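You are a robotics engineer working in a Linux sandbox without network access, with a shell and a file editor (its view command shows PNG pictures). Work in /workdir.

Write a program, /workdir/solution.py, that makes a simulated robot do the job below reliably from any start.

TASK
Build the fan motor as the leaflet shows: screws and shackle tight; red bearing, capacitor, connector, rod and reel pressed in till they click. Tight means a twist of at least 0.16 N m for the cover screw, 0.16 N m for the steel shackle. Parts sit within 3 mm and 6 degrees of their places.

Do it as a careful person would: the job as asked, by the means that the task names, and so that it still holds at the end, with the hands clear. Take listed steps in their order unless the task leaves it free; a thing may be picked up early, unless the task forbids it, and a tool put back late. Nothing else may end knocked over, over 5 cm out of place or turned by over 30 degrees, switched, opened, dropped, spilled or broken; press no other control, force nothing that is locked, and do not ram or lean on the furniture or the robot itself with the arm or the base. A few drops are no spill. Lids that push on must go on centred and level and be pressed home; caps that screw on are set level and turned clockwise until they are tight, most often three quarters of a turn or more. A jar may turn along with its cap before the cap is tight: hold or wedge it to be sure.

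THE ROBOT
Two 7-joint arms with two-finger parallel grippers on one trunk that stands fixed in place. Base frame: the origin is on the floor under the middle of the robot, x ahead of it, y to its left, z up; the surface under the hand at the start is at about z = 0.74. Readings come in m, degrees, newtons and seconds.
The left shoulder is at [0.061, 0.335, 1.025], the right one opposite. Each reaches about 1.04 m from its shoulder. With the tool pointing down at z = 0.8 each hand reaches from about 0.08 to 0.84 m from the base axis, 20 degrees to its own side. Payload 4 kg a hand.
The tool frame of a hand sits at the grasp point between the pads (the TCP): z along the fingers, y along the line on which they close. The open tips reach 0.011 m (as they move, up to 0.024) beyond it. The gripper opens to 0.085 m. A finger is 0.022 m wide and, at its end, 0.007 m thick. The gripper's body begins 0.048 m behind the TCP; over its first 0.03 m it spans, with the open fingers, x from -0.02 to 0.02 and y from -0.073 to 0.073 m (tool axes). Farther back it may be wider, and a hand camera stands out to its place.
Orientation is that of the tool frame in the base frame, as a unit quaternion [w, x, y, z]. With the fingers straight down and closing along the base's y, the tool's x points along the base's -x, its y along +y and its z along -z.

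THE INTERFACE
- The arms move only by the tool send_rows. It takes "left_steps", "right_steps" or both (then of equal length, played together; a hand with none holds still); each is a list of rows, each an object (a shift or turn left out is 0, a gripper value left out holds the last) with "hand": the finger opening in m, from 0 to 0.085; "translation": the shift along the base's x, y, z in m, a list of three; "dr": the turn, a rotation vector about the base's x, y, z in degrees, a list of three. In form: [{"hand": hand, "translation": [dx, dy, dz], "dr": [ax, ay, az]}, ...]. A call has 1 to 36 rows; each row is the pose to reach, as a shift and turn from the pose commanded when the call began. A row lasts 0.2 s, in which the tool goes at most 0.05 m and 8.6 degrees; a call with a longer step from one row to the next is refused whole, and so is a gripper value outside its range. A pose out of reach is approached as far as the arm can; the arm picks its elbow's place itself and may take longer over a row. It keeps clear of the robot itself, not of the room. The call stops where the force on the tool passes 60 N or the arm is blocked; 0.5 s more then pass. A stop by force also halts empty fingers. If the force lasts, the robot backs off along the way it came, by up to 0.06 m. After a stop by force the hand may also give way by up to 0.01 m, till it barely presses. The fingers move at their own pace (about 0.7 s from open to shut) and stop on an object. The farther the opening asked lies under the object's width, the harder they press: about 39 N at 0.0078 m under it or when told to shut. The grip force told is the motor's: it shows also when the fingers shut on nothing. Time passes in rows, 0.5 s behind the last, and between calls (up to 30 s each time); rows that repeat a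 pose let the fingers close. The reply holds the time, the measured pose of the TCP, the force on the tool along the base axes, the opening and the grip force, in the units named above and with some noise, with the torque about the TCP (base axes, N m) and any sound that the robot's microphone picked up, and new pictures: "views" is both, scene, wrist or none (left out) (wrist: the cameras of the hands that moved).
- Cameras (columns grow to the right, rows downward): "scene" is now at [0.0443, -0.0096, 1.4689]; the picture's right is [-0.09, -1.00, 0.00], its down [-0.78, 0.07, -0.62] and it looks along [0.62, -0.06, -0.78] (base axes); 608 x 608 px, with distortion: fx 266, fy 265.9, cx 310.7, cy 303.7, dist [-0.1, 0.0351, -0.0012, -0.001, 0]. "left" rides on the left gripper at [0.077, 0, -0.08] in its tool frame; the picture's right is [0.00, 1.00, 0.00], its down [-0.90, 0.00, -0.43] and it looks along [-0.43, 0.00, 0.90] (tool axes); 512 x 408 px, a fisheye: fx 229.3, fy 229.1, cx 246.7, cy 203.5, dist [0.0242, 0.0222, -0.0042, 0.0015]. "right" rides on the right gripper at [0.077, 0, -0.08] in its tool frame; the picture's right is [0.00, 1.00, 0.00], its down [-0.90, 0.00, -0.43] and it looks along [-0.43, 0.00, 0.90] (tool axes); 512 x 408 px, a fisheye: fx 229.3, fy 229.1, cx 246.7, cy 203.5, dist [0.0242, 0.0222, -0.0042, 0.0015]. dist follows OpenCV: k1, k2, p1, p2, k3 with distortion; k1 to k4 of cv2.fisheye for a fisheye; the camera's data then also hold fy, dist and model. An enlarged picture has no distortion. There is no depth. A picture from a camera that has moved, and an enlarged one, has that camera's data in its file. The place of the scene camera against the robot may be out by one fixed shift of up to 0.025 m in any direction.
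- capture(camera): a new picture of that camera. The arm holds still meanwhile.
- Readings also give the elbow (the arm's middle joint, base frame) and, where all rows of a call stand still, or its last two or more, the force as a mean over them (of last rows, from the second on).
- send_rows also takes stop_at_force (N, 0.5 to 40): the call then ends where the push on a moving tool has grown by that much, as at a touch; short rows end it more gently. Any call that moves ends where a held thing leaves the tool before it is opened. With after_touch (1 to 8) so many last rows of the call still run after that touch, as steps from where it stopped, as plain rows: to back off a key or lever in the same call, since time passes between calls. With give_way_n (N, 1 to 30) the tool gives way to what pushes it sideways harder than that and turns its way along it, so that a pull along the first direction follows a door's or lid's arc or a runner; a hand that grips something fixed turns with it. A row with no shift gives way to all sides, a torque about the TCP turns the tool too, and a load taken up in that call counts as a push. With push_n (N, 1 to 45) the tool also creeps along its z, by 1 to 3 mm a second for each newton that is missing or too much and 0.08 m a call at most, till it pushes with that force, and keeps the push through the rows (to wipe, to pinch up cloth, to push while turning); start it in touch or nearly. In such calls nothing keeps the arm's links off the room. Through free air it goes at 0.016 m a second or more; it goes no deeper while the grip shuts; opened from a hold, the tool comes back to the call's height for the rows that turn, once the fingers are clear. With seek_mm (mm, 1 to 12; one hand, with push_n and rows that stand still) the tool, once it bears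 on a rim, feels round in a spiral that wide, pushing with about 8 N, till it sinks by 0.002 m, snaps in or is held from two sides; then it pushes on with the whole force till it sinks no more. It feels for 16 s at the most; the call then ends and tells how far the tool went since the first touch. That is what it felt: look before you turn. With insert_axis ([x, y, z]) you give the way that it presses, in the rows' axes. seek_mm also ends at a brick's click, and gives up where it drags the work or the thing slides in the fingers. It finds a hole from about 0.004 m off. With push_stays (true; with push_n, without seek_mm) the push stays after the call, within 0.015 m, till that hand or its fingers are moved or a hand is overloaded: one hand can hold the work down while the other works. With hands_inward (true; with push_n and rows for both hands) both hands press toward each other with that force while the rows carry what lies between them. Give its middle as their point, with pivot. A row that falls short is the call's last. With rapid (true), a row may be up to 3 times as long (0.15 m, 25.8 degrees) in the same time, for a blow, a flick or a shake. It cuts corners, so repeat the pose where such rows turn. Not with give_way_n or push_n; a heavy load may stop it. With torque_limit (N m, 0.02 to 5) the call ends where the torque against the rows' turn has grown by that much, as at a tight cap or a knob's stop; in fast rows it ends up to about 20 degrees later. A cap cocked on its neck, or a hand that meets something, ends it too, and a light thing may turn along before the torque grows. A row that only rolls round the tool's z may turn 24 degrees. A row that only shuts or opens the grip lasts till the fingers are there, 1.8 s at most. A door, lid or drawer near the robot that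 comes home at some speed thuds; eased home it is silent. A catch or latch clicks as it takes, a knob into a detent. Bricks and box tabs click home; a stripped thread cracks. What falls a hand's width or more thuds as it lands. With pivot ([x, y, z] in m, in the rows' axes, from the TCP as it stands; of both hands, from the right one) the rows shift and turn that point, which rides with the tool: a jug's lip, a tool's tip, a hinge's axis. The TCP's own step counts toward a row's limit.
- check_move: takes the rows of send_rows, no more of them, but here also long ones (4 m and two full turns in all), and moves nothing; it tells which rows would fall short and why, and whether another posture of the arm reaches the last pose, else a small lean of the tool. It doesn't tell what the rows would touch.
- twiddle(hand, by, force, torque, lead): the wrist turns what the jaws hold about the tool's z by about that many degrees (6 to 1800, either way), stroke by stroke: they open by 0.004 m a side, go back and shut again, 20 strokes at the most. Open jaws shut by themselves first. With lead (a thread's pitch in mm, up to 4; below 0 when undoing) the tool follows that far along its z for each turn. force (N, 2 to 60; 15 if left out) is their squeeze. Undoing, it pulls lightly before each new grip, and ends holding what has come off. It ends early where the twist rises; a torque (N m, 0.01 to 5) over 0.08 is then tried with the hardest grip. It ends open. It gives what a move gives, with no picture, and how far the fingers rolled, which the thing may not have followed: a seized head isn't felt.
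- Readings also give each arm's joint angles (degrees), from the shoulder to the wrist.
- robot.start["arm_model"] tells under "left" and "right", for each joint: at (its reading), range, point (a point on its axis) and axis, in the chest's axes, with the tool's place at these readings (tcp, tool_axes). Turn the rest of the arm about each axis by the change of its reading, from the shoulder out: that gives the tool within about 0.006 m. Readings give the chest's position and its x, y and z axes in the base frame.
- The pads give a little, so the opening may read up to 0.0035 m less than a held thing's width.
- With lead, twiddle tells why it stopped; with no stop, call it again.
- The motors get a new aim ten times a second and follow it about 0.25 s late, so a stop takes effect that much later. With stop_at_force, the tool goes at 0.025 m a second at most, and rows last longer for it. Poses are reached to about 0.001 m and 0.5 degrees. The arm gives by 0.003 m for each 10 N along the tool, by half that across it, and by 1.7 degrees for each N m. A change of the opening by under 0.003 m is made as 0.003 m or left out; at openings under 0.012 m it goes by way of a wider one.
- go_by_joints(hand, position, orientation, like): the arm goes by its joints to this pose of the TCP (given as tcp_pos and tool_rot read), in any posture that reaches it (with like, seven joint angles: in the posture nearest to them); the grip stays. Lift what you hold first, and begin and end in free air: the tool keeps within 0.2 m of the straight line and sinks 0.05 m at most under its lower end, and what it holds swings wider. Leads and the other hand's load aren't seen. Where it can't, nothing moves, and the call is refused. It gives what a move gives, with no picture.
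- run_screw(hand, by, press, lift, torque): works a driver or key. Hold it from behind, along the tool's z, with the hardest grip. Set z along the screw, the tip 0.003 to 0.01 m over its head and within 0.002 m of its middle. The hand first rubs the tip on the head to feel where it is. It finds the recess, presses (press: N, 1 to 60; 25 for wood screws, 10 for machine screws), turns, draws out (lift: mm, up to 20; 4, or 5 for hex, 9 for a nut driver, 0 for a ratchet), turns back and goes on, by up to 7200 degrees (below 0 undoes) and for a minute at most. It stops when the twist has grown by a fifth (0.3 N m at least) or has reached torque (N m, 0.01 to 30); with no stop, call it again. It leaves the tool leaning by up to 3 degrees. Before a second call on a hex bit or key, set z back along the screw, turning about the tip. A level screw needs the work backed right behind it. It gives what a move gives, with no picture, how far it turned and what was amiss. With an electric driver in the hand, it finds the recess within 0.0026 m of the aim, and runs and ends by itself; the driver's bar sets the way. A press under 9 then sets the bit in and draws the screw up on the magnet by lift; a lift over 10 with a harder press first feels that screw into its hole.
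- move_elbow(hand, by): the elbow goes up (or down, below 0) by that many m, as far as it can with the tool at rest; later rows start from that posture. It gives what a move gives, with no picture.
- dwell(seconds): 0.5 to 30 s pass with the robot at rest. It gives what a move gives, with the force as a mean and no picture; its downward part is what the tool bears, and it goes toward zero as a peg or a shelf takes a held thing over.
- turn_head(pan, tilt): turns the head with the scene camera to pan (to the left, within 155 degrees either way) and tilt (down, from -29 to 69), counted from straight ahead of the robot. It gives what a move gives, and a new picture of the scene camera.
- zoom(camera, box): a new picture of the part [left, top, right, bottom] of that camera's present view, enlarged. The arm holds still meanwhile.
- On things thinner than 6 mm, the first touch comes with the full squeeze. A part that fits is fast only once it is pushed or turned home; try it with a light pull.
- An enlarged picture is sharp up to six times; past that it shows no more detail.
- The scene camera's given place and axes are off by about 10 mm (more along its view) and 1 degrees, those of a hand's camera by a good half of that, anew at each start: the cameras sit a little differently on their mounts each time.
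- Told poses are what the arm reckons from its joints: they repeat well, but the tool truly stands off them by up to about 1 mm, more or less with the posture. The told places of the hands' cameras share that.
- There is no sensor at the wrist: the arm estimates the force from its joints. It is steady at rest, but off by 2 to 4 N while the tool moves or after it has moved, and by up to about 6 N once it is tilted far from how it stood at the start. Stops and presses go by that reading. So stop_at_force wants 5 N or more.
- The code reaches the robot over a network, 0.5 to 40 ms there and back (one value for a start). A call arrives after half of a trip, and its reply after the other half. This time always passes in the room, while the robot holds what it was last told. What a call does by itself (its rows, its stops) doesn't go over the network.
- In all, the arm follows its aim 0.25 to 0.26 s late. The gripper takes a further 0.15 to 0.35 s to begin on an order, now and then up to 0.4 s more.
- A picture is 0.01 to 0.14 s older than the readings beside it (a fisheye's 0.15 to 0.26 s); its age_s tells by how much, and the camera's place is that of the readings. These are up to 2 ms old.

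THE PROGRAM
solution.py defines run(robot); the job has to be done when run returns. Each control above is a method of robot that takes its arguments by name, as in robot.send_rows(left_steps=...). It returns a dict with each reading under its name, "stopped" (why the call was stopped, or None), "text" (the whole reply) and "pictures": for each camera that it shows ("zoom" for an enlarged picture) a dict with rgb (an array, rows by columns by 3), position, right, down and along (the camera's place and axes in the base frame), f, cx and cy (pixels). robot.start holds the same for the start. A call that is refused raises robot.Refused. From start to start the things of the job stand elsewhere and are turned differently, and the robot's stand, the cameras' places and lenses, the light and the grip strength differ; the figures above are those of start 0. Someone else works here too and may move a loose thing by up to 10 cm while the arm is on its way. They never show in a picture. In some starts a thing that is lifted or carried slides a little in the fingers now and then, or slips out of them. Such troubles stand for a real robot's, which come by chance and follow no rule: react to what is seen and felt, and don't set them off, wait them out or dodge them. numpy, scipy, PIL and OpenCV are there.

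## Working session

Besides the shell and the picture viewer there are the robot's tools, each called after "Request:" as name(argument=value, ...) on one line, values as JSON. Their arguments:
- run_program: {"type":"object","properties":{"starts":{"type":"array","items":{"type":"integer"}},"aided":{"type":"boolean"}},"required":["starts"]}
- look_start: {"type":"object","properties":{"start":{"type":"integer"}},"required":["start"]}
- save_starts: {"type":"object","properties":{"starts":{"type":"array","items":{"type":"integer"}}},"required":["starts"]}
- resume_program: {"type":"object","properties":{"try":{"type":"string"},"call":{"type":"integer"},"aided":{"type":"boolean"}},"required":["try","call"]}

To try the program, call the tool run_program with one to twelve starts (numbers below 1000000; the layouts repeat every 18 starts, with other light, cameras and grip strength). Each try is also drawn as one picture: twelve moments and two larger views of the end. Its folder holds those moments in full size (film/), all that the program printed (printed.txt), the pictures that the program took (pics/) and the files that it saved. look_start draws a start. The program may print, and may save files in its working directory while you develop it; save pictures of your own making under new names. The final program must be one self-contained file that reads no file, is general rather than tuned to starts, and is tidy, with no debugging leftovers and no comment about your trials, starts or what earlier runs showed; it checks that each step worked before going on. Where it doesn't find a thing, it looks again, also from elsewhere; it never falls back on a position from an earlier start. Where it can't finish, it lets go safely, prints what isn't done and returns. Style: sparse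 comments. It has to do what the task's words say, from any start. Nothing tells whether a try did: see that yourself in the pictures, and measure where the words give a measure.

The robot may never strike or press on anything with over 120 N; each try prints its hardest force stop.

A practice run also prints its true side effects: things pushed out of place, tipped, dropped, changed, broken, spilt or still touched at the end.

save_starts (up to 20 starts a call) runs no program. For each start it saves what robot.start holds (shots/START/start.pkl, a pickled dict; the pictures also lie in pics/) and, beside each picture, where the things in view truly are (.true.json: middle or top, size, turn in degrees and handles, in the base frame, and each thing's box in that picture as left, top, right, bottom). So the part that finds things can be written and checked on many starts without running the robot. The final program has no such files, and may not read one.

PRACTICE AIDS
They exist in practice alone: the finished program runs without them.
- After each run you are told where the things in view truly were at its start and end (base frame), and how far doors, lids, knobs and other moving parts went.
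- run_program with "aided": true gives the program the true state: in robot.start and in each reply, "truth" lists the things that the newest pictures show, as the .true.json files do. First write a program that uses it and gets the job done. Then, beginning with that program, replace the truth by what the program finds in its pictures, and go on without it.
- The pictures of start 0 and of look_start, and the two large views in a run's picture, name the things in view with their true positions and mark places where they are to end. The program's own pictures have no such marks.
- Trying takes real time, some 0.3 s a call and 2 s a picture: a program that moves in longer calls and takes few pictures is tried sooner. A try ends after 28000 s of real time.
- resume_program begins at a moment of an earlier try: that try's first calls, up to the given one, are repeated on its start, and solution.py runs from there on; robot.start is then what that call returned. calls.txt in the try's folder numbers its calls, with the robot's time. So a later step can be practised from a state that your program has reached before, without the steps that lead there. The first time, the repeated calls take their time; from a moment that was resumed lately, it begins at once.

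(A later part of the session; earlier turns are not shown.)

```bash
cd /workdir; cat src/g_plan.py
```

```text
# ---------------------------------------------------------------- grasps and paths

# The tool's pose in the thing's frame; a grasp that is not final only serves to lay the thing down anew.
Grasps = namedtuple("Grasps", "R p width cost final")
Plan = namedtuple("Plan", "arm name grasp width start target final")
ALL_ROUND = range(-180, 180, 10)
FLANKED = {"reel": "shackle"}  # the fingers pass closer by this host than a relief can tell


def pinches(width, centre, half, depths, leans=(0,), sideways=(0,), R=np.eye(3), final=range(-180, 180)):
    """Grasps that close along y of R on a patch of contact. Depths are those of the tips past its centre."""
    contacts = np.mgrid[-1:1:7j, 0:1, -1:1:9j].reshape(3, -1).T * (half[0], 0, half[1])
    for lean, aside, depth in itertools.product(leans, sideways, depths):
        tool = turn(Y, lean) @ DOWN
        x, _, z = (contacts @ tool).T
        share = np.clip(np.minimum(11 - abs(x - aside), depth - z) / 2.5, 0, 1).mean()
        if share > (0.15 if half[0] else 0.3):
            place = centre + R @ tool @ (aside, 0, depth - finger_tip(width))
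            yield R @ tool, place, width, 3 * (1 - share) ** 2 + (aside / 15) ** 2, lean in final and share > 0.3


def grasps(*groups):
    return Grasps(*map(np.array, zip(*itertools.chain(*groups))))


def spread(*offsets):
    return (0, *offsets, *(-offset for offset in offsets))


def box_grasps(x, y, z):
    options = dict(depths=(-4, -1, 2, 5, 8, 11), sideways=spread(3, 6, 10, 15))
    return grasps(pinches(2 * x, z * Z, (y, z), leans=ALL_ROUND, R=turn(Z, 90), final=(0,), **options),
                  pinches(2 * y, z * Z, (x, z), leans=ALL_ROUND, final=(), **options),
                  pinches(2 * z, z * Z, (x, y), leans=ALL_ROUND[::3], R=ON_BACK, final=(), **options))


def race_grasps(width, height):
    return grasps(pinches(width, height / 2 * Z, (0, height / 2 - 0.5), (1, 2, 3.2), range(-100, 101, 10),
                          spread(4, 7), final=(-10, 0, 10)))


def stem_grasps(width, centre, half, depths):
    return grasps(pinches(width, centre * Z, (0, half), depths),
                  pinches(width, centre * Z, (0, half), (3, 6), [a for a in range(-110, 111, 10) if abs(a) > 20], final=()))


GRASPS = {
    "red bearing": race_grasps(32, 10),
    "blue bearing": race_grasps(35, 11),
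    "spacer": race_grasps(22.8, 8),
    "ring": grasps(*(pinches(12.7, (0, 67.6, 7), (0, 7), (3, 4.5), R=turn(Z, a)) for a in (0, 180))),
    "stator": stem_grasps(14.8, 79, 13, (13,)),
    "cover": grasps(*(pinches(48.2, 30 * Z, (0, 5), (4.3,), R=turn(Z, a)) for a in range(0, 120, 15))),
    "bracket": grasps(*(pinches(23.2, 14.4 * Z, (0, 4), (4,), R=turn(Z, a)) for a in (-90, 90))),
    "capacitor": box_grasps(18, 8.5, 13),
    "connector": box_grasps(14, 6.5, 9),
    "rod": stem_grasps(20.5, 105, 10, (10,)),
    "canopy": stem_grasps(35.8, 71, 7, (7,)),
    "shackle": grasps(pinches(29, 34 * Z, (12, 14), (12,), R=turn(Z, 90)),
                      *(pinches(width, 26 * Z, (13, 14), (-1, 2, 5, 8, 11), ALL_ROUND, spread(3, 6, 10, 15), R, ())
                        for width, R in ((29, turn(Z, 90)), (29.8, np.eye(3))))),
    "reel": grasps(pinches(33.4, 18 * Z, (0, 9), (4, 7), (60, 70, 80, 90, 100, 110, 120), final=(90,))),
    "driver": grasps(*(pinches(28.4, 124 * Z, (0, 9), (4, 6, 8, 10), (-90, -80, -70), R=turn(Z, a)) for a in spread(11))),
    **dict.fromkeys(SCREWS, grasps(
        *(pinches(9, 13.5 * Z, (0, 1.5), depths, range(-180, 180, 5), spread(2, 4, 5, 6, 7, 8), final=range(-25, upto))
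          for depths, upto in (((2.2,), 16), ((2.6, 3.2, 3.8, 4.4, 5), -9))),
        pinches(4.8, 5 * Z, (0, 4), (1.8, 2.6), (-110, -100, -90, 90, 100, 110), spread(2, 4, 6, 8), final=()),
        *(pinches(16.3, 8 * Z, (0, 2), (1.5, 2.3, 3), range(-40, 41, 5), spread(3, 5, 7),
                  turn(Y, 10.5) @ turn(Z, -90) @ ON_BACK @ turn(Z, a), ()) for a in (0, 180)))),
}


def spins(count):
    return np.array([turn(Z, 360 * i / count) for i in range(count)])


# The turns about its middle that leave a thing looking the same.
SYMMETRIES = {name: spins(24) for name in GRASPS}
SYMMETRIES.update(cover=spins(3), bracket=spins(1), capacitor=spins(2), connector=spins(2), shackle=spins(2), driver=spins(1),
                  reel=np.concatenate([spins(24), spins(24) @ OVERTURNED]))


def levelled(name, pose):
    """The same pose, spun so that the y axis of a round thing lies level."""
    if len(SYMMETRIES[name]) < 24 and name != "driver" or min(pose.tilt, 180 - pose.tilt) < 2:
        return pose
    y = unit(np.cross(Z, pose.R[:, 2]))
    return Pose(pose.p, np.c_[np.cross(y, pose.R[:, 2]), y, pose.R[:, 2]])


def clearance(ground, R, p, width, play, thorough=True, slack=1):
    """How far the hand could sink at each of the tool's poses."""
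    R, p = np.reshape(R, (-1, 3, 3)).transpose(0, 2, 1).astype(np.float32), np.reshape(p, (-1, 1, 3)).astype(np.float32)
    gaps = np.zeros(len(R))
    fingers, body = hand_points(round(float(width), 1), play, thorough)
    for first in range(0, len(R), 200):
        some = slice(first, first + 200)
        gaps[some] = np.minimum(ground.widened(slack).gap(fingers @ R[some] + p[some]),
                                ground.widened(8 + slack).gap(body @ R[some] + p[some]) - 2)
    return gaps


def floor_margin(name):
    """The tips have to go right down to the floor for a screw."""
    return 0.15 if name in SCREWS else 1.25


def way_in(tool, height):
    """The pose from which the open fingers slide down on either side of a thing."""
    return tool + height * unit(Z - tool.R[2, 1] * tool.R[:, 1])


def path(arm, ground, start, goal, load=()):
    """Corners of a path that arches just enough to clear everything."""
    cloud = np.vstack([*(points[::3] for points in hand_points(0, 42)), *load])
    poses = [start] + arm.route([goal], 25, 12, start)
    clear = np.array([pose.p[2] + 18 - ground.widened(18).gap(pose(cloud)) for pose in poses])
    if clear.max() > 1250:
        raise Trouble("there is no clear way")
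    arch = [min(920, *(end.p[2] + norm(flat(pose.p - end.p)) for end in (start, goal))) for pose in poses]
    heights = np.max([ndimage.maximum_filter1d(clear, 3), arch, [pose.p[2] for pose in poses]], 0)
    corners = [0]
    while corners[-1] < len(poses) - 1:
        rises = heights[corners[-1] + 1:] + 0.5 - heights[corners[-1]]
        run = np.arange(1, len(rises) + 1)
        corners.append(corners[-1] + run[(rises + 2) / run >= (rises / run).max()][-1])
    return [poses[i].at_height(heights[i]) for i in corners] + [goal]


class Holds:
    """The cost of each grasp on a thing in one of some poses, by arm, grasp and pose."""

    def __init__(self, arms, name, poses, ground, thorough, drop=0, rise=0, watched=False):
        self.thorough, self.given = thorough, poses
        table, middle = GRASPS[name], SHAPES[name].middle
        self.poses = [pose @ Pose(middle - R @ middle, R) for pose in poses for R in SYMMETRIES[name]]
        turns, places = np.array([q.R for q in self.poses]), np.array([q.p for q in self.poses]) + drop * Z
        lean = np.degrees(np.arccos(np.clip(-table.R[:, :, 2] @ turns[:, 2].T, -1, 1)))
        skew = np.degrees(np.arcsin(np.clip(abs(table.R[:, :, 1] @ turns[:, 2].T), 0, 1)))
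        self.grasp, self.pose = np.nonzero((lean < 62) & (skew < (28 if thorough else 5)))
        self.R = turns[self.pose] @ table.R[self.grasp]
        self.p = places[self.pose] + np.einsum("kij,kj->ki", turns[self.pose], table.p[self.grasp])
        cost = ((lean / 45) ** 2 + (skew / 12) ** 2)[self.grasp, self.pose]
        steepness = self.R[:, 2] @ (0.6, 0, -0.8)
        self.blind = np.where(steepness > 0.42, 3 * np.maximum(0.8 - steepness, 0), np.inf)
        if watched:
            point, eyes = poses[0](middle), self.p + self.R @ arms[0].camera.p
            cost += self.blind + 8 * (ground.gap(point + np.linspace(0.05, 0.7, 30)[:, None] * (eyes - point)[:, None]) < -1)
        self.cost = cost + np.array([np.maximum(arm.strain(self.R, self.p), arm.strain(self.R, self.p + rise * Z)) for arm in arms])
        checks = [(3, False, 1, np.inf)] + [(3, True, 1, np.inf), (6, True, 3, 1.0)] * thorough
        for width, (play, dense, slack, penalty) in itertools.product(np.unique(table.width), checks):
            open_ = np.flatnonzero(np.isfinite(self.cost).any(0) & (table.width[self.grasp] == width))
            gaps = clearance(ground, self.R[open_], self.p[open_], width, play, dense, slack)
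            self.cost[:, open_[gaps < floor_margin(name) + 0.3 * (not thorough)]] += penalty
        self.count = len(table.cost)

    def best(self, extra=0):
        """The least cost by arm and grasp."""
        least = np.full((2, self.count), np.inf)
        for side in range(2):
            np.minimum.at(least[side], self.grasp, self.cost[side] + extra)
        return least

    def choose(self, side, grasp, like=None):
        options = np.flatnonzero(self.grasp == grasp)
        turning = 0 if like is None else 0.3 * (3 - np.einsum("kij,ij->k", self.R[options], like))
        return options[np.argmin(self.cost[side, options] + turning)]

    def avoid(self, side, R, penalty=np.inf):
        self.cost[side, np.einsum("kij,ij->k", self.R, R) > 2.93] += penalty


def free_places(ground, board, radius, count):
    """Places on the board with the most level room round them."""
    free = (abs(ground.heights - board.p[2]) < 0.7).astype(np.uint8)
    room, places = cv2.distanceTransform(free, cv2.DIST_L2, 3), []
    x, y = np.indices(room.shape) + (ground.corner - board.p[:2])[:, None, None]
    score = np.where(room > radius + 12, np.minimum(room, radius + 50) - 0.06 * np.hypot(2 * x + 40, y), -np.inf)
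    while len(places) < count and np.isfinite(score.max()):
        best = np.unravel_index(score.argmax(), score.shape)
        places.append(board.p + (x[best], y[best], 0))
        score[np.hypot(x - x[best], y - y[best]) < 110] = -np.inf
    return places


def rough_pinches(name, pose):
    """The tool's poses, widths and costs of all sorts of pinches on a thing as it lies."""
    middle = pose(SHAPES[name].middle)
    for yaw, lean, aside in itertools.product(range(0, 360, 10), spread(20, 40), spread(3, 6, 8, 10, 12)):
        R = tool_turn(yaw) @ turn(Y, lean)
        points = (pose(SHAPES[name].skin) - middle) @ R
        covered = abs(points[:, 0] - aside) < 11
        points, share = points[covered], covered.mean()
        if share < 0.3 or np.ptp(points[:, 1]) > 60:
            continue
        low, high = points[:, 1].min(), points[:, 1].max()
        near, far = points[points[:, 1] < low + 0.4].mean(0), points[points[:, 1] > high - 0.4].mean(0)
        cost = (angle(far - near, Y) / 15) ** 2 + (aside / 7) ** 2 + (lean / 30) ** 2 + 3 * (1 - share)
        width = round(high - low)
        for depth in (0.7, 1.5, 3, 6):
            place = aside, (low + high) / 2, max(near[2], far[2]) + depth - finger_tip(width)
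            yield Pose(middle + R @ place, R), width, cost + 2 / depth


class Planner:
    """Finds a grasp that takes a thing to one of its seats, or else to a rest from which it gets there."""

    def __init__(self, arms, bench, name, seats, drop, handicaps=(0, 0), failed=(), refused=(), without=None):
        self.arms, self.name, self.table = arms, name, GRASPS[name]
        self.board, self.ground, self.pose = bench.board, bench.relief(name, without), bench.places[name]
        self.start = Holds(arms, name, [levelled(name, bench.places[name])], self.ground, True, watched=True)
        for R in failed:
            self.start.avoid(slice(None), R, 2)
        seated = seats[0](SHAPES[name].skin)
        rise = self.ground.widened(6).at(np.vstack([seated, seated.mean(0)])).max() + 18 - seated[:, 2].min()
        self.seats = Holds(arms, name, seats, bench.relief(name, without, FLANKED.get(name)), True, drop, rise - drop)
        self.seats.cost[:, ~self.table.final[self.seats.grasp]] = np.inf
        self.refused = list(refused)
        for side, R in refused:
            self.seats.avoid(side, R, 6)
        self.own = self.table.cost + np.array(handicaps)[:, None]
        self.rests = None

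    def list_rests(self):
        shape, self.rests = SHAPES[self.name], []
        faces = [(face, span) for face, span in LOOKS[self.name].faces if face is not OVERTURNED]
        for place, (face, span) in itertools.product(free_places(self.ground, self.board, shape.radius, 4), faces):
            rest = self.ground.rest(shape, face, place) if face is not STANDING else Pose(place)
            for yaw in range(0, span if face is STANDING else 360, 30):
                pose = levelled(self.name, rest.turned(turn(Z, yaw), place))
                self.rests.append(Holds(self.arms, self.name, [pose], self.ground, False))

    def next_move(self):
        """The arm, the grasp and the holds at the end of the first move of the cheapest way."""
        while True:
            first, last = self.start.best() + self.own, self.seats.best()
            if self.rests is None and (first + last).min() > 7:
                self.list_rests()
            ends = [self.seats] + (self.rests or [])
            costs, picks = np.array([end.best() for end in ends]), np.array([end.best(end.blind) for end in ends])
            onward = np.r_[0, np.full(len(ends) - 1, np.inf)]
            for _ in range(3):
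                after = (costs + onward[:, None, None]).min(0) + self.table.cost
                onward[1:] = 4 + (picks[1:] + after).min((1, 2), initial=np.inf)
            total = first + costs + onward[:, None, None]
            if not np.isfinite(total.min()):
                return None
            end, side, grasp = np.unravel_index(total.argmin(), total.shape)
            if ends[end].thorough:
                return side, grasp, ends[end]
            self.rests[end - 1] = Holds(self.arms, self.name, ends[end].given, self.ground, True)

    def rough_plan(self, make_ready):
        """Any pinch that gets the thing out of an awkward place."""
        options = [(cost + arm.strain(tool.R, tool.p), arm, tool, width)
                   for tool, width, cost in rough_pinches(self.name, self.pose)
                   if clearance(self.ground, tool.R, tool.p, width, 3)[0] > floor_margin(self.name) for arm in self.arms]
        for cost, arm, tool, width in sorted(options, key=lambda option: option[0])[:25]:
            make_ready(arm)
            with contextlib.suppress(Trouble):
                if np.isfinite(cost) and arm.reaches(path(arm, self.ground, arm.aim, way_in(tool, 45)) + [tool]):
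                    return Plan(arm, self.name, self.pose.inv() @ tool, width, self.pose, None, False)
        raise Trouble(f"the fingers cannot get at the {self.name}")

    def plan(self, make_ready, entry):
        for side, index, end in itertools.islice(iter(self.next_move, None), 25):
            arm, grasp = self.arms[side], Pose(self.table.p[index], self.table.R[index])
            source = self.start.choose(side, index)
            sink = end.choose(side, index, self.start.R[source])
            plan = Plan(arm, self.name, grasp, self.table.width[index], self.start.poses[self.start.pose[source]],
                        end.poses[end.pose[sink]], end is self.seats)
            make_ready(arm)
            pick, put = plan.start @ grasp, plan.target @ grasp
            corners, blame = [], (self.start, pick.R)
            try:
                corners += path(arm, self.ground, arm.aim, way_in(pick, 45)) + [pick]
                if arm.reaches(corners):
                    blame, load = (end, put.R), [grasp.inv()(SHAPES[self.name].skin)]
                    corners += path(arm, self.ground, way_in(pick, 30), put + (entry * plan.final + 25) * Z, load) + [put]
                    if arm.reaches(corners):
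                        return plan
            except Trouble:
                pass
            blame[0].avoid(side, blame[1])
            if blame[0] is self.seats:
                self.refused.append((side, put.R))
        return None
```

```bash
cd /workdir; awk 'NR>=453 && NR<=505' runs/042_start88/log.txt | cut -c1-260
```

```text
1929s c1120 k205 == fitting the rod
1934s c1125 k205   likeness 0.61 0
1934s c1125 k205 study rod True [ 734.  -165.1  822.1] t0 err [-0.  -0.1  1.1] T t0 y-90.0 z752
1934s c1125 k207 misfit rod 48.47 [ 150.3 -122.4  -78.4] 0.00 -0.92 False
1934s c1127 k207 plan rod right True 20.50 [  0.    0.  118.7] [ 0.  0. -1.] [-0. -0. -1.] [583.6 -42.7 831.3]
1937s c1129 k207   recheck rod 0.69 [ 0.  -0.2 -0. ]
1949s c1136 k208   grip rod 20.50 20.50 [ 733.7 -165.   871.7] [-0.  0. -1.] [ 734.  -165.3  822.1] t0 err [-0.  -0.3  0.1] T t0 y-90.0 z752
1949s c1137 k208   held [ 0.3  0.5 58.3] [ 0.6  0.5 57.8] 0.33 0.53
1954s c1140 k209   motor [ 0.   0.4 -0. ] -0.06 0.92
1954s c1141 k210   host stator [-0.   0.4  0. ] -1.06 0.00
1954s c1141 k211 TROUBLE fitting the rod the rod has left the fingers
1956s c1143 k211 == fitting the rod
1964s c1149 k211   likeness 0.13 0
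1964s c1149 k211 study rod False [583.  -44.1 921.2] t7 err [-136.   -40.1  139.2] T t111 y-56.0 z740
1967s c1153 k215 sought rod 0 0.36 True 0.56 [719.   -4.1 781.8] t110 err [ 0.  -0.1 -0.2] T t111 y-56.0 z740
1972s c1158 k215   likeness 0.60 0
1972s c1158 k215 study rod True [718.7  -4.7 783.2] t111 err [-0.3 -0.7  1.2] T t111 y-56.0 z740
1972s c1158 k217 misfit rod 32.97 [ 75.   13.1 -23.4] 110.91 33.50 False
1978s c1162 k217 plan rod left False 20.50 [16.6  0.  98.9] [ 0.1 -0.2 -1. ] [ 0.  -0.3 -1. ] [580.9 299.4 768.1]
1984s c1165 k217   recheck rod 0.50 [-0.5  0.7  0. ]
1992s c1170 k218   grip rod 20.50 20.50 [748.2  10.7 787.6] [ 0.1 -0.2 -1. ] [718.6  -5.  783.2] t111 err [-0.4  0.   1.2] T t111 y-57.0 z740
1992s c1171 k218   held [-41.   -0.3   2.4] [-41.2  -0.2   3. ] 110.82 0.31
2000s c1176 k219   gauge 3.78 [-0.1 -0.2  4. ] [0.1 1.  0.6] 0.38 20.50
2000s c1176 k220   in hand [580.6 229.3 786.3] t91 err [-0.4 -0.7  0.3] T t88 y-180.0 z767
2004s c1179 k220   put [ 0.1  0.1 -0.3]
2007s c1181 k220 == fitting the rod
2013s c1187 k220   likeness 0.61 0
2013s c1187 k220 study rod True [580.2 231.2 763.7] t94 err [-0.8  0.2 -0.3] T t92 y-178.0 z745
2013s c1187 k222 misfit rod 70.47 [ -4.3 342.2 -62.9] 93.90 91.30 False
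2013s c1189 k222 plan rod left False 20.50 [ 17.7   0.  105. ] [-0.   0.1 -1. ] [-0.  0. -1.] [580.9 299.4 768.1]
2017s c1191 k222   recheck rod 0.56 [ 0.3 -0.1 -0. ]
2024s c1196 k223   grip rod 20.50 20.50 [581.6 195.1 778.6] [-0.   0.1 -1. ] [581.1 231.1 763.7] t94 err [ 0.1  0.1 -0.3] T t92 y-178.0 z745
2024s c1197 k223   held [-43.9   0.3  17.5] [-44.    0.3  17.5] 94.70 0.48
2027s c1200 k224   gauge 0.44 [-0.4 -0.4  0.4] [-0.3 -0.4  0.2] 0.53 20.50
2027s c1200 k225   in hand [581.2 230.6 789.8] t93 err [ 0.2  0.6 -1.2] T t90 y-179.0 z775
2031s c1203 k225   put [ 0.5  0.5 -1.2]
2033s c1205 k225 == fitting the rod
2038s c1210 k225   likeness 0.60 0
2038s c1210 k225 study rod True [580.1 229.6 763.6] t94 err [-0.9  0.6 -0.4] T t92 y-178.0 z745
2038s c1210 k227 misfit rod 70.06 [ -3.4 340.5 -62.9] 93.93 -81.13 False
2038s c1212 k227 plan rod left False 20.50 [ 17.7   0.  105. ] [ 0.   0.1 -1. ] [-0.  0. -1.] [580.9 299.4 768.1]
2042s c1214 k227   recheck rod 0.56 [-0.   0.1 -0. ]
2054s c1221 k228   grip rod 20.50 20.50 [580.5 193.1 778.7] [-0.   0.1 -1. ] [580.7 229.7 763.6] t94 err [ 0.7  0.7 -0.4] T t92 y-179.0 z745
2054s c1222 k228   held [-44.2  -0.3  17.7] [-44.2  -0.3  17.8] 94.57 0.43
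2057s c1225 k229   gauge 0.43 [-0.2 -0.   0.2] [-0.1 -0.4  0.4] 0.54 20.50
2057s c1225 k230   in hand [581.  230.5 789.7] t93 err [-0.   0.5 -1.3] T t90 y-179.0 z774
2061s c1228 k230   put [ 0.2 -0.  -0.8]
2063s c1230 k230 == fitting the rod
2068s c1235 k230   likeness 0.60 0
2068s c1235 k230 study rod True [579.9 229.4 763.5] t94 err [-1.1  0.4 -0.5] T t92 y-178.0 z745
2068s c1235 k232 misfit rod 70.01 [ -3.7 340.3 -62.7] 94.25 99.17 False
2068s c1237 k232 plan rod left False 20.50 [ 20.7   0.  105. ] [ 0.   0.1 -1. ] [-0.  0. -1.] [579.9 299.4 768.1]
2072s c1239 k232   recheck rod 0.55 [ 0.4  0.7 -0. ]
```

```bash
cd /workdir; cat src/i_hands.py; cat src/b_parts.py
```

```text
# ---------------------------------------------------------------- picking up and putting down

# Poses in the tool's frame: the one believed, and the one that the picture gave when it was last taken.
Load = namedtuple("Load", "name width pose pictured")


def fit_held(view, name, expected, tool, width, search):
    """The pose of a thing between the pads, where it may have turned a little and sunk."""
    if name in SCREWS:
        return fit_held_screw(view, expected, tool)
    shape, pads = SHAPES[name], tool((finger_tip(width) - 4) * Z)
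    apt = np.array([4 if name == "ring" else 1.2, 2.5 if name in ("stator", "rod") else 5, 4, 0.7, 0.4, 3])
    firm, pivot = 0.25 / (apt * np.repeat([np.radians(shape.radius), 1], 3)) ** 2, expected.inv()(pads)

    def merit(pose, slack):
        change = np.r_[rotvec(pose.R @ expected.R.T) @ tool.R, (pose(pivot) - pads) @ tool.R]
        return support([view], shape, pose, slack) - 0.02 * np.log1p((change / apt) ** 2).sum()

    starts = [expected]
    if search:
        turns = [np.eye(3)] + [turn(tool.R[:, k], a * apt[k]) for k in range(3) for a in spread(0.6, 1.2, 2, 3)[1:]]
        slid = [expected.turned(R, pads) - down * Z for R in turns for down in (0, 2, 4.5, 7, 10)]
        starts += sorted(slid, key=lambda pose: -merit(pose, 1))[:4]
    fits = [refine([view], shape, pose, 1.5 if search else 0.6, firm, tool.R, 7, expected, pivot) for pose in starts]
    return max(fits, key=lambda pose: merit(pose, 0.3))


def fit_held_screw(view, expected, tool):
    """The pose of a screw between the pads, where it turns easily; its height is kept."""
    shape, head, across = SHAPES["screw"], 13.5 * Z, tool.R[:, 1]
    skew = np.cross(across, expected.R[:, 2])
    if norm(skew) > 0.7:
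        turns = [turn(across, a) @ turn(skew, b) for a in range(-36, 37, 3) for b in spread(4, 8, 12)]
    else:
        turns = [turn(tool.R[:, 0], a) @ turn(tool.R[:, 2], b) for a, b in itertools.product(spread(5, 10, 15), repeat=2)]

    def merit(pose):
        change = np.r_[angle(pose.R[:, 2], expected.R[:, 2]), (pose(head) - expected(head)) @ tool.R]
        return support([view], shape, pose) - 0.02 * np.log1p((change / (6, 1, 0.6, 2)) ** 2).sum()

    swept = sweep(view, shape, [expected.turned(R, expected(head)) for R in turns], 3.5, 0.2)
    starts = [expected] + [pose for _, pose in swept[:12]]
    firm = (0.002, 0.002, 0.002, 0.01, 0.01, 0.5)
    return max((refine([view], shape, pose, 0.7, firm, rounds=5, pivot=head) for pose in starts), key=merit)


def fit_driver(view, expected, grip):
    """The pose of the screwdriver, turned about the grip so that the wings of its bit match a picture."""
    shape = SHAPES["bit"]
    spun = [expected @ Pose(R=turn(Z, a)) for a in range(0, 90, 6)]
    fits = [refine([view], shape, pose, 0.6, (0.3, 0.3, 0, 0, 0, 1e3), pivot=4 * Z)
            for _, pose in sweep(view, shape, spun, 10, 0.2)[:5]]
    tip = max(fits, key=lambda pose: support([view], shape, pose)).p
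    return expected.turned(swing(expected.p - grip, tip - grip), grip)


def widest_play(ground, name, tool, width, most):
    """How far each finger can open beyond a thing, with some room to spare."""
    for play in np.arange(most, 3, -1.5):
        if clearance(ground, tool.R, tool.p, width, play, slack=2)[0] > floor_margin(name) - 1:
            return play
    return 3


class Hands(Workshop):
    def plan_move(self, name, seats, drop, entry, handicaps):
        """The next move toward a seat, which may be that of a neighbour that is in the way."""
        planner = Planner(self.arms, self.bench, name, seats, drop, handicaps, self.failed[name], self.refused[name])
        plan = planner.plan(self.make_ready, entry)
        self.refused[name] = planner.refused
        if plan:
            return plan
        sites = np.array([self.places[name].p, self.places["base"].p, seats[0].p])

        def away(point):
            return np.linalg.norm((sites - point)[:, :2], axis=1).min()

        near = [other for other in self.loose() if other in self.places and other not in (name, "driver")]
        for other in sorted(near, key=lambda other: away(self.places[other].p) - SHAPES[other].radius)[:4]:
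            if Planner(self.arms, self.bench, name, seats, drop, without=other).next_move():
                self.locate(other)
                places = free_places(self.bench.relief(), self.bench.board, min(SHAPES[other].radius, 35), 9)
                rests = [Pose(place) for place in sorted(places, key=away)[-2:]]
                plan = rests and Planner(self.arms, self.bench, other, rests, 0).plan(self.make_ready, 0)
                if plan:
                    return plan._replace(final=False)
        return planner.rough_plan(self.make_ready)

    def recheck(self, arm, name, pose):
        """The pose of a thing right under the hand, if it is still there."""
        shape, point = SHAPES[name], pose(SHAPES[name].middle)
        if hidden(pose(shape.skin[::6]), arm.pose(arm.camera.p), np.concatenate(self.bench.triangles(name))).mean() > 0.85:
            return pose
        piece = self.finder.piece(arm.view(point, min(shape.radius + 14, 115)), name, point, 12)
        slid = [found for _, found in sweep(piece, shape, [pose], 5, np.clip(shape.radius / 25, 0.4, 1))]
        fits = [refine([piece], shape, start, 1.8, (1e3, 1e3, 0.01, 0, 0, 1e3)) for start in [pose] + slid]
        score, found = max(((likeness(piece, name, fit), fit) for fit in fits), key=lambda f: f[0])
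        log("  recheck", name, score, found.p - pose.p)  #dev
        keep("recheck", piece, [(name, found)], before=pose)  #dev
        if score < (self.least(name) if shape.radius > 35 else 0.8 * LIKELY):
            raise Trouble(f"the {name} is no longer where it was")
        self.places[name] = found
        return found

    def pick(self, plan):
        arm, name, ground = plan.arm, plan.name, self.bench.relief(plan.name)
        tool = plan.start @ plan.grasp
        room = clearance(ground, tool.R, tool.p, plan.width, 3)[0]
        self.failed[name].append(tool.R)
        self.travel(arm, way_in(tool, 45), plan.width + 2 * widest_play(ground, name, tool, plan.width, 9))
        pose = self.recheck(arm, name, plan.start)
        tool = pose @ plan.grasp
        arm.move(way_in(tool, 40))
        if all(arm.feel(way_in(tool, 3), force) > 2.5 for force in (7, 10)):
            raise Trouble(f"the fingers met something on the way to the {name}")
        arm.settle(way_in(tool, 2.5), lift=0.4)
        if room < 1.2:
            touched = arm.feel(tool - 4 * Z, 6) > 0.9
            higher = (arm.pose.p[2] - tool.p[2] + room) * touched
            log("  touch", higher, room, arm.read("wrist_force"))  #dev
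            arm.move(arm.aim.at_height(tool.p[2] + higher + 1.0 - room))
            pose = self.recheck(arm, name, pose)
            arm.settle(pose @ plan.grasp + (np.clip(higher, -2.5, 2.5) + 0.5 - room) * Z, lift=0)
        else:
            arm.move(tool)
        self.close_on(arm, name, plan.width, pose)
        self.failed[name].clear()

    def lift(self, arm):
        arm.move(way_in(arm.aim, 30), step=15)

    def close_on(self, arm, name, width, pose):
        """Grips a thing and measures how it sits between the pads."""
        shape = SHAPES[name]
        arm.grip(0)
        log("  grip", name, arm.width, width, arm.pose.p, arm.pose.R[:, 2], *told(self, name, pose))  #dev
        if not width - 3.6 < arm.width < width + (4 if name == "ring" else 1.8):
            raise Trouble(f"the fingers did not close on the {name}")
        del self.places[name]
        view = self.sight(arm, name, pose(shape.middle), min(shape.radius + 10, 100))
        pose = refine([view], shape, pose, 2, (0.3, 0.3, 0.01, 0, 0, 100))
        pictured = fit_held(view, name, pose, arm.pose, width, False)
        pose = pictured if name in SCREWS else pose
        arm.load = Load(name, width, arm.pose.inv() @ pose, arm.pose.inv() @ pictured)
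        log("  held", arm.load.pose(shape.middle), arm.load.pictured(shape.middle), pose.tilt, support([view], shape, pictured))  #dev
        keep("held", view, [(name, pose)])  #dev

    def holds(self, arm):
        return arm.load is not None and arm.width > arm.load.width - 4.5

    def gauge(self, arm):
        """Notes how far the load has slid in the fingers."""
        load, tool = arm.load, arm.pose
        if not self.holds(arm):
            raise Trouble(f"the {load.name} has left the fingers")
        shape, expected = SHAPES[load.name], tool @ load.pictured
        view = arm.view(expected(shape.middle), min(shape.radius + 16, 100))
        found = fit_held(view, load.name, expected, tool, load.width, True)
        shift = np.linalg.norm(view.project(found(shape.skin)) - view.project(expected(shape.skin)), axis=1)
        shift = shift.mean() / view.scale(found.p)
        log("  gauge", shift, tool.inv()(found(shape.middle)) - load.pictured(shape.middle), rotvec(tool.R.T @ found.R @ load.pictured.R.T), support([view], shape, found), arm.width)  #dev
        keep("gauge", view, [(load.name, found)], before=expected)  #dev
        if shift > 0.15 or load.name in SCREWS:
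            pictured = tool.inv() @ found
            arm.load = load._replace(pose=pictured @ load.pictured.inv() @ load.pose, pictured=pictured)
        log("  in hand", *told(self, load.name, arm.pose @ arm.load.pose))  #dev

    def release(self, arm, lands=None):
        load, ground = arm.load, self.bench.relief()
        arm.grip(load.width + 2 * widest_play(ground, load.name, arm.pose + 2 * Z, load.width, 6))
        self.places[load.name], arm.load = lands or arm.pose @ load.pose, None
        arm.move(way_in(arm.aim, 45), step=20)

    def put_down(self, arm, target):
        self.travel(arm, target @ arm.load.pose.inv() + 25 * Z)
        self.gauge(arm)
        tool = target @ arm.load.pose.inv()
        arm.move(tool + 12 * Z)
        arm.feel(tool - 3 * Z, 6)
        arm.move(arm.aim + 0.6 * Z)
        log("  put", (arm.pose @ arm.load.pose).p - target.p)  #dev
        self.release(arm, target)

    def relay(self, plan):
        """Puts the load where the next grasp gets at it."""
        self.lift(plan.arm)
        if plan.target:
            self.put_down(plan.arm, plan.target)
        else:
            self.lay_aside(plan.arm)

    def lay_aside(self, arm):
        """Puts the load down on a free place; what would stand on end is leant over."""
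        load, ground, options = arm.load, self.bench.relief(), []
        shape = SHAPES[load.name]
        on_end = arm.holds_from_behind or load.name in SCREWS and (arm.pose @ load.pose).tilt > 150
        places = free_places(ground, self.bench.board, min(shape.radius, 80), 3)
        for place, yaw, lean in itertools.product(places, range(-180, 180, 30), (-60, 60) if on_end else (0,)):
            target = Pose(R=turn(Z, yaw) @ arm.pose.R @ turn(Y, lean) @ load.pose.R)
            target += place - target(shape.middle)
            target -= ground.gap(target(shape.skin)) * Z
            tool = target @ load.pose.inv()
            hand_down = max(-clearance(ground, tool.R, tool.p, load.width, 3)[0], 0)
            options.append((arm.strain(tool.R, tool.p) + abs(yaw) / 60 + hand_down, target + hand_down * Z))
        for cost, target in sorted(options, key=lambda option: option[0])[:5]:
            if cost < 25 and self.holds(arm) and arm.reaches([target @ load.pose.inv()]):
                with contextlib.suppress(Trouble):
                    return self.put_down(arm, target)
        if self.holds(arm) and arm.feel(arm.aim - 170 * Z) < 2:
            arm.feel(arm.aim - 170 * Z)
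        if arm.load:
            self.release(arm)

    def recover(self, arm, keep_driver):
        """Empties a hand without dropping anything and lifts it clear."""
        arm.aim = arm.pose
        if arm.load and not self.holds(arm):
            shape, last = SHAPES[arm.load.name], arm.pose @ arm.load.pose
            self.places[arm.load.name] = self.bench.relief().rest(shape, last.R, last(shape.middle))
            arm.load = None
        if arm.load:
            with contextlib.suppress(Trouble):
                self.lift(arm)
            if not (keep_driver and arm.holds_from_behind):
                self.lay_aside(arm)
        elif not arm.parked and arm.aim.p[2] < 1080:
            if arm.read("grasp_force") > 5 and arm.width > 2:
                arm.grip(arm.width + 10)
            arm.move(arm.aim - 60 * arm.aim.R[:, 2] if arm.aim.R[2, 2] > -0.45 else way_in(arm.aim, 30), step=20)
# ---------------------------------------------------------------- the parts, with z up and the origin at the foot

EAR_ANGLES = (180, 60, -60)
EAR_RADIUS = 85.0
EARS = [Pose(EAR_RADIUS * turn(Z, a) @ X - 3 * Z) for a in EAR_ANGLES]  # loose screws on the upper cover
UPRIGHT = Pose(R=[[0, 0, 1], [1, 0, 0], [0, 1, 0]])


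def ear(z0, z1, hole):
    side = [(-7.5, -11.7), (6, -9.45), (7.6, -8.7), (8.6, -7.4), (8.9, -6)]
    return prism(side + [(x, -y) for x, y in side[::-1]], z0, z1), spot(0, 0, z1, hole, 24)


def ears(*measures):
    return [moved(solid, Pose(R=turn(Z, a)) @ Pose(EAR_RADIUS * X)) for a in EAR_ANGLES for solid in ear(*measures)]


def circle_of(count, radius, phase=0.0):
    return [radius * turn(Z, phase + 360 * i / count)[:2, 0] for i in range(count)]


def race(outer, seal, bore, height):
    return Shape(1.2, lathe([(outer - 0.8, 0), (outer, 1), (outer, height - 1), (outer - 0.8, height),
                             (seal[0], height), (seal[1], height), (bore + 0.8, height), (bore, height - 1),
                             (bore, 0.5)], 32))


def pocket(y, half_x, half_y, z0, z1):
    return [box(-half_x - 1.5, half_x + 1.5, y + s * half_y - 0.75 + 0.75 * s, y + s * half_y + 0.75 + 0.75 * s, z0, z1)
            for s in (-1, 1)] + [box(s * (half_x + 0.75) - 0.75, s * (half_x + 0.75) + 0.75, y - half_y, y + half_y, z0, z1)
                                 for s in (-1, 1)]


def fork(x0, x1):
    prong = [(3.4, 36), (14.9, 36), (12, 49.7), (5.8, 49.7), (3.4, 45.3)]
    return [moved(s, UPRIGHT) for s in (prism(prong, x0, x1), prism([(-y, z) for y, z in prong[::-1]], x0, x1),
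                                        box(-14.9, 14.9, 18.9, 36, x0, x1))]


POCKETS = {"capacitor": -26.0, "connector": 24.0}
DOTS = {"capacitor": (-10, 10), "connector": (-9, 0, 9)}
SHAPES = {
    "base": Shape(3, lathe([(0, 0), (52, 0), (79.2, 18.3), (79.2, 29), (75.7, 29), (74.5, 27.7), (74.5, 21.4),
                            (64.1, 21.5), (50.5, 4), (22, 3), (22.1, 8.8), (17.1, 8.8), (16.3, 3), (0, 3)], 48),
                  *ears(17, 29, 2.8)),
    "red bearing": race(16, (13, 9.2), 6.2, 10),
    "ring": Shape(3, lathe([(74, 0), (74, 11.5), (74, 14), (61.3, 14), (61.3, 11.5), (61.3, 0)], 48)),
    "stator": Shape(2, lathe([(0, 0), (6, 0), (6, 15), (59.6, 15), (59.6, 29.2), (9.5, 29.2), (9.5, 34.4),
                              (7.4, 34.4), (7.4, 92.8), (6, 94.3), (0, 94.3)], 32)),
    "spacer": Shape(1.2, lathe([(11.4, 0), (11.4, 8), (8.5, 8), (7.75, 7), (7.75, 1), (8.5, 0)], 32)),
    "blue bearing": race(17.5, (14.5, 10.8), 7.75, 11),
    "cover": Shape(3, lathe([(79.2, 0), (79.2, 10.4), (68, 10.4), (53.2, 24.2), (24.1, 24.2), (24.1, 35),
                             (12.15, 35), (12.15, 32), (19, 32), (19, 21), (52, 21), (74.5, 7), (74.5, 0)], 48),
                   *ears(0, 4, 3.25), *[spot(x, y, 24.2, 3.3) for x, y in circle_of(12, 39.6)]),
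    "screw": Shape(0.6, lathe([(0, 0), (1.9, 0), (2.4, 0.6), (2.4, 12), (4.5, 12), (4.5, 15), (3.5, 16.1), (0, 16.1)], 16, smooth=(2,))),
    "bracket": Shape(2, lathe([(11.6, 0), (11.6, 6), (42.2, 6), (42.2, 9.3), (11.6, 9.3), (11.6, 18.6), (8.6, 18.6),
                               (7.8, 17.8), (7.8, 0)], 32),
                     *pocket(POCKETS["capacitor"], 18.3, 8.8, 9.3, 13.3),
                     *pocket(POCKETS["connector"], 14.3, 6.8, 9.3, 13.3)),
    "capacitor": Shape(1.5, box(-18, 18, -8.5, 8.5, 0, 26), *[spot(x, 0, 26, 1.8) for x in DOTS["capacitor"]]),
    "connector": Shape(1.2, box(-14, 14, -6.5, 6.5, 0, 18), *[spot(x, 0, 18, 2.2) for x in DOTS["connector"]]),
    "rod": Shape(2, lathe([(0, 0), (13.4, 0), (13.4, 43), (10.25, 43), (10.25, 123.5), (5.8, 123.5), (5.8, 138.5),
                           (0, 138.5)])),
    "canopy": Shape(2.5, lathe([(51, 0), (48.2, 35.4), (17.9, 57.8), (17.9, 78), (11.5, 78), (10.9, 77), (10.9, 56),
                                (46, 34), (49, 0)], 40)),
    "shackle": Shape(1.5, lathe([(0, 0), (13.9, 0), (13.9, 16)]), box(-14.5, 14.5, -14.9, 14.9, 16, 18.9),
                     *fork(11.5, 14.5), *fork(-14.5, -11.5)),
    "reel": Shape(1.2, lathe([(0, 0), (2.9, 0), (2.9, 7.5), (15, 7.5), (16.7, 9), (16.7, 13), (14, 18), (16.7, 23),
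                              (16.7, 27), (15, 28.5), (2.9, 28.5), (2.9, 36), (0, 36)], 32, smooth=(4, 5, 7, 8))),
    "driver": Shape(2, lathe([(0, 0), (0.8, 0), (2.85, 4), (2.95, 15), (2.95, 102.7)], 16, smooth=(1, 2)),
                    squeezed(lathe([(0, 102.7), (9.9, 102.7), (12.9, 105.2), (13.9, 110.7), (12.8, 126.1), (16.2, 145),
                                    (16.9, 166), (17, 188), (16.3, 197), (9.5, 202.5), (0, 204)],
                                   smooth=(1, 2, 3, 5, 6, 8, 9)), (0.91, 1, 1))),
}
SHAPES["bit"] = Shape(0.5, lathe([(0, 15), (2.95, 15), (2.95, 50)]),
                      prism([point for pair in zip(circle_of(4, 3), circle_of(4, 1.15, 45)) for point in pair], 4, 15))
SHAPES["lower ear"] = Shape(0.8, *ear(-12, 0, 2.8))
SCREWS = ("screw 1", "screw 2", "screw 3")
SHAPES.update(dict.fromkeys(SCREWS, SHAPES["screw"]))

# The board's origin is the middle of its top; the leaflet's is the middle of its foot.
STRIP_HOLES = np.array([(-75, -210 + y, 0.0) for y in (35, 0, -35)])
SHAPES["board"] = Shape(6, box(-160, 160, -390, 390, -12, 0), box(-84, -66, -257.5, -162.5, 0, 8),
                        box(-87, -63, -289, -284.5, 0, 4.5), box(-87, -63, -315.5, -311, 0, 4.5),
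                        moved(lathe([(35, 0), (35, 8.4), (20, 8.4), (20, 0)]), Pose((-85, 150, 0))),
                        moved(lathe([(50, 0), (50, 17), (30, 17), (30, 0)]), Pose((85, 180, 0))))
SHAPES["leaflet"] = Shape(6, moved(box(0, 2, -210, 210, 0, 297), Pose(Z, turn(Y, 27))))
BASE_ON_BOARD = Pose((-35, 0, 0))


def finger_tip(width):
    """How far the tips reach beyond the TCP."""
    return np.sqrt(57.15 ** 2 - (width / 2 - 6.2) ** 2) - 33.3


def hand_boxes(width, play=0):
    """The hand as boxes in the tool's frame, from the pads back; play is how much farther each finger opens."""
    gap, wide, tip = width / 2, width / 2 + play, finger_tip(width)
    finger = [(-11, 11, gap, wide + 6.5, tip - 37.5, tip), (-7.5, 7.5, gap + 6.5, wide + 13.5, tip - 40, tip - 6),
              (-17.5, 17.5, gap + 1, wide + 34, tip - 56, tip - 39), (-19.5, 19.5, gap + 10, 63 + wide / 3, -95, tip - 54)]
    fingers = [(b[0], b[1], *sorted((s * b[2], s * b[3])), b[4], b[5]) for b in finger for s in (1, -1)]
    return np.array(fingers + [(-15, 15, -30, 30, -100, -48), (-38, 38, -38, 38, -180, -98),
                               (-56, -29, -21, 21, -123, -83), (30, 101, -17, 17, -126, -81),
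                               (30, 84, -46, 46, -174, -130), (-46, 46, -46, 46, -340, -180)], float)


def hand_triangles(width):
    return np.concatenate([box(*b).triangles for b in hand_boxes(width)[:9] + [-0.6, 0.6] * 3])


@functools.lru_cache(None)
def hand_points(width, play, thorough=True):
    """Points on the fingers, and more widely spaced ones on the rest of the hand."""
    clouds = []
    for limits, spacing in zip(hand_boxes(width, play).reshape(-1, 3, 2), [3] * 4 + [5] * 2 + [12] * 8):
        counts = np.ceil(np.ptp(limits, axis=1) / spacing).astype(int) + 1 if thorough else np.full(3, 2)
        index = np.indices(counts).reshape(3, -1).T
        index = index[((index == 0) | (index == counts - 1)).any(1)]
        clouds.append((limits[:, 0] + index / (counts - 1) * np.ptp(limits, axis=1)).astype(np.float32))
    return np.vstack(clouds[:6]), np.vstack(clouds[6:])
```

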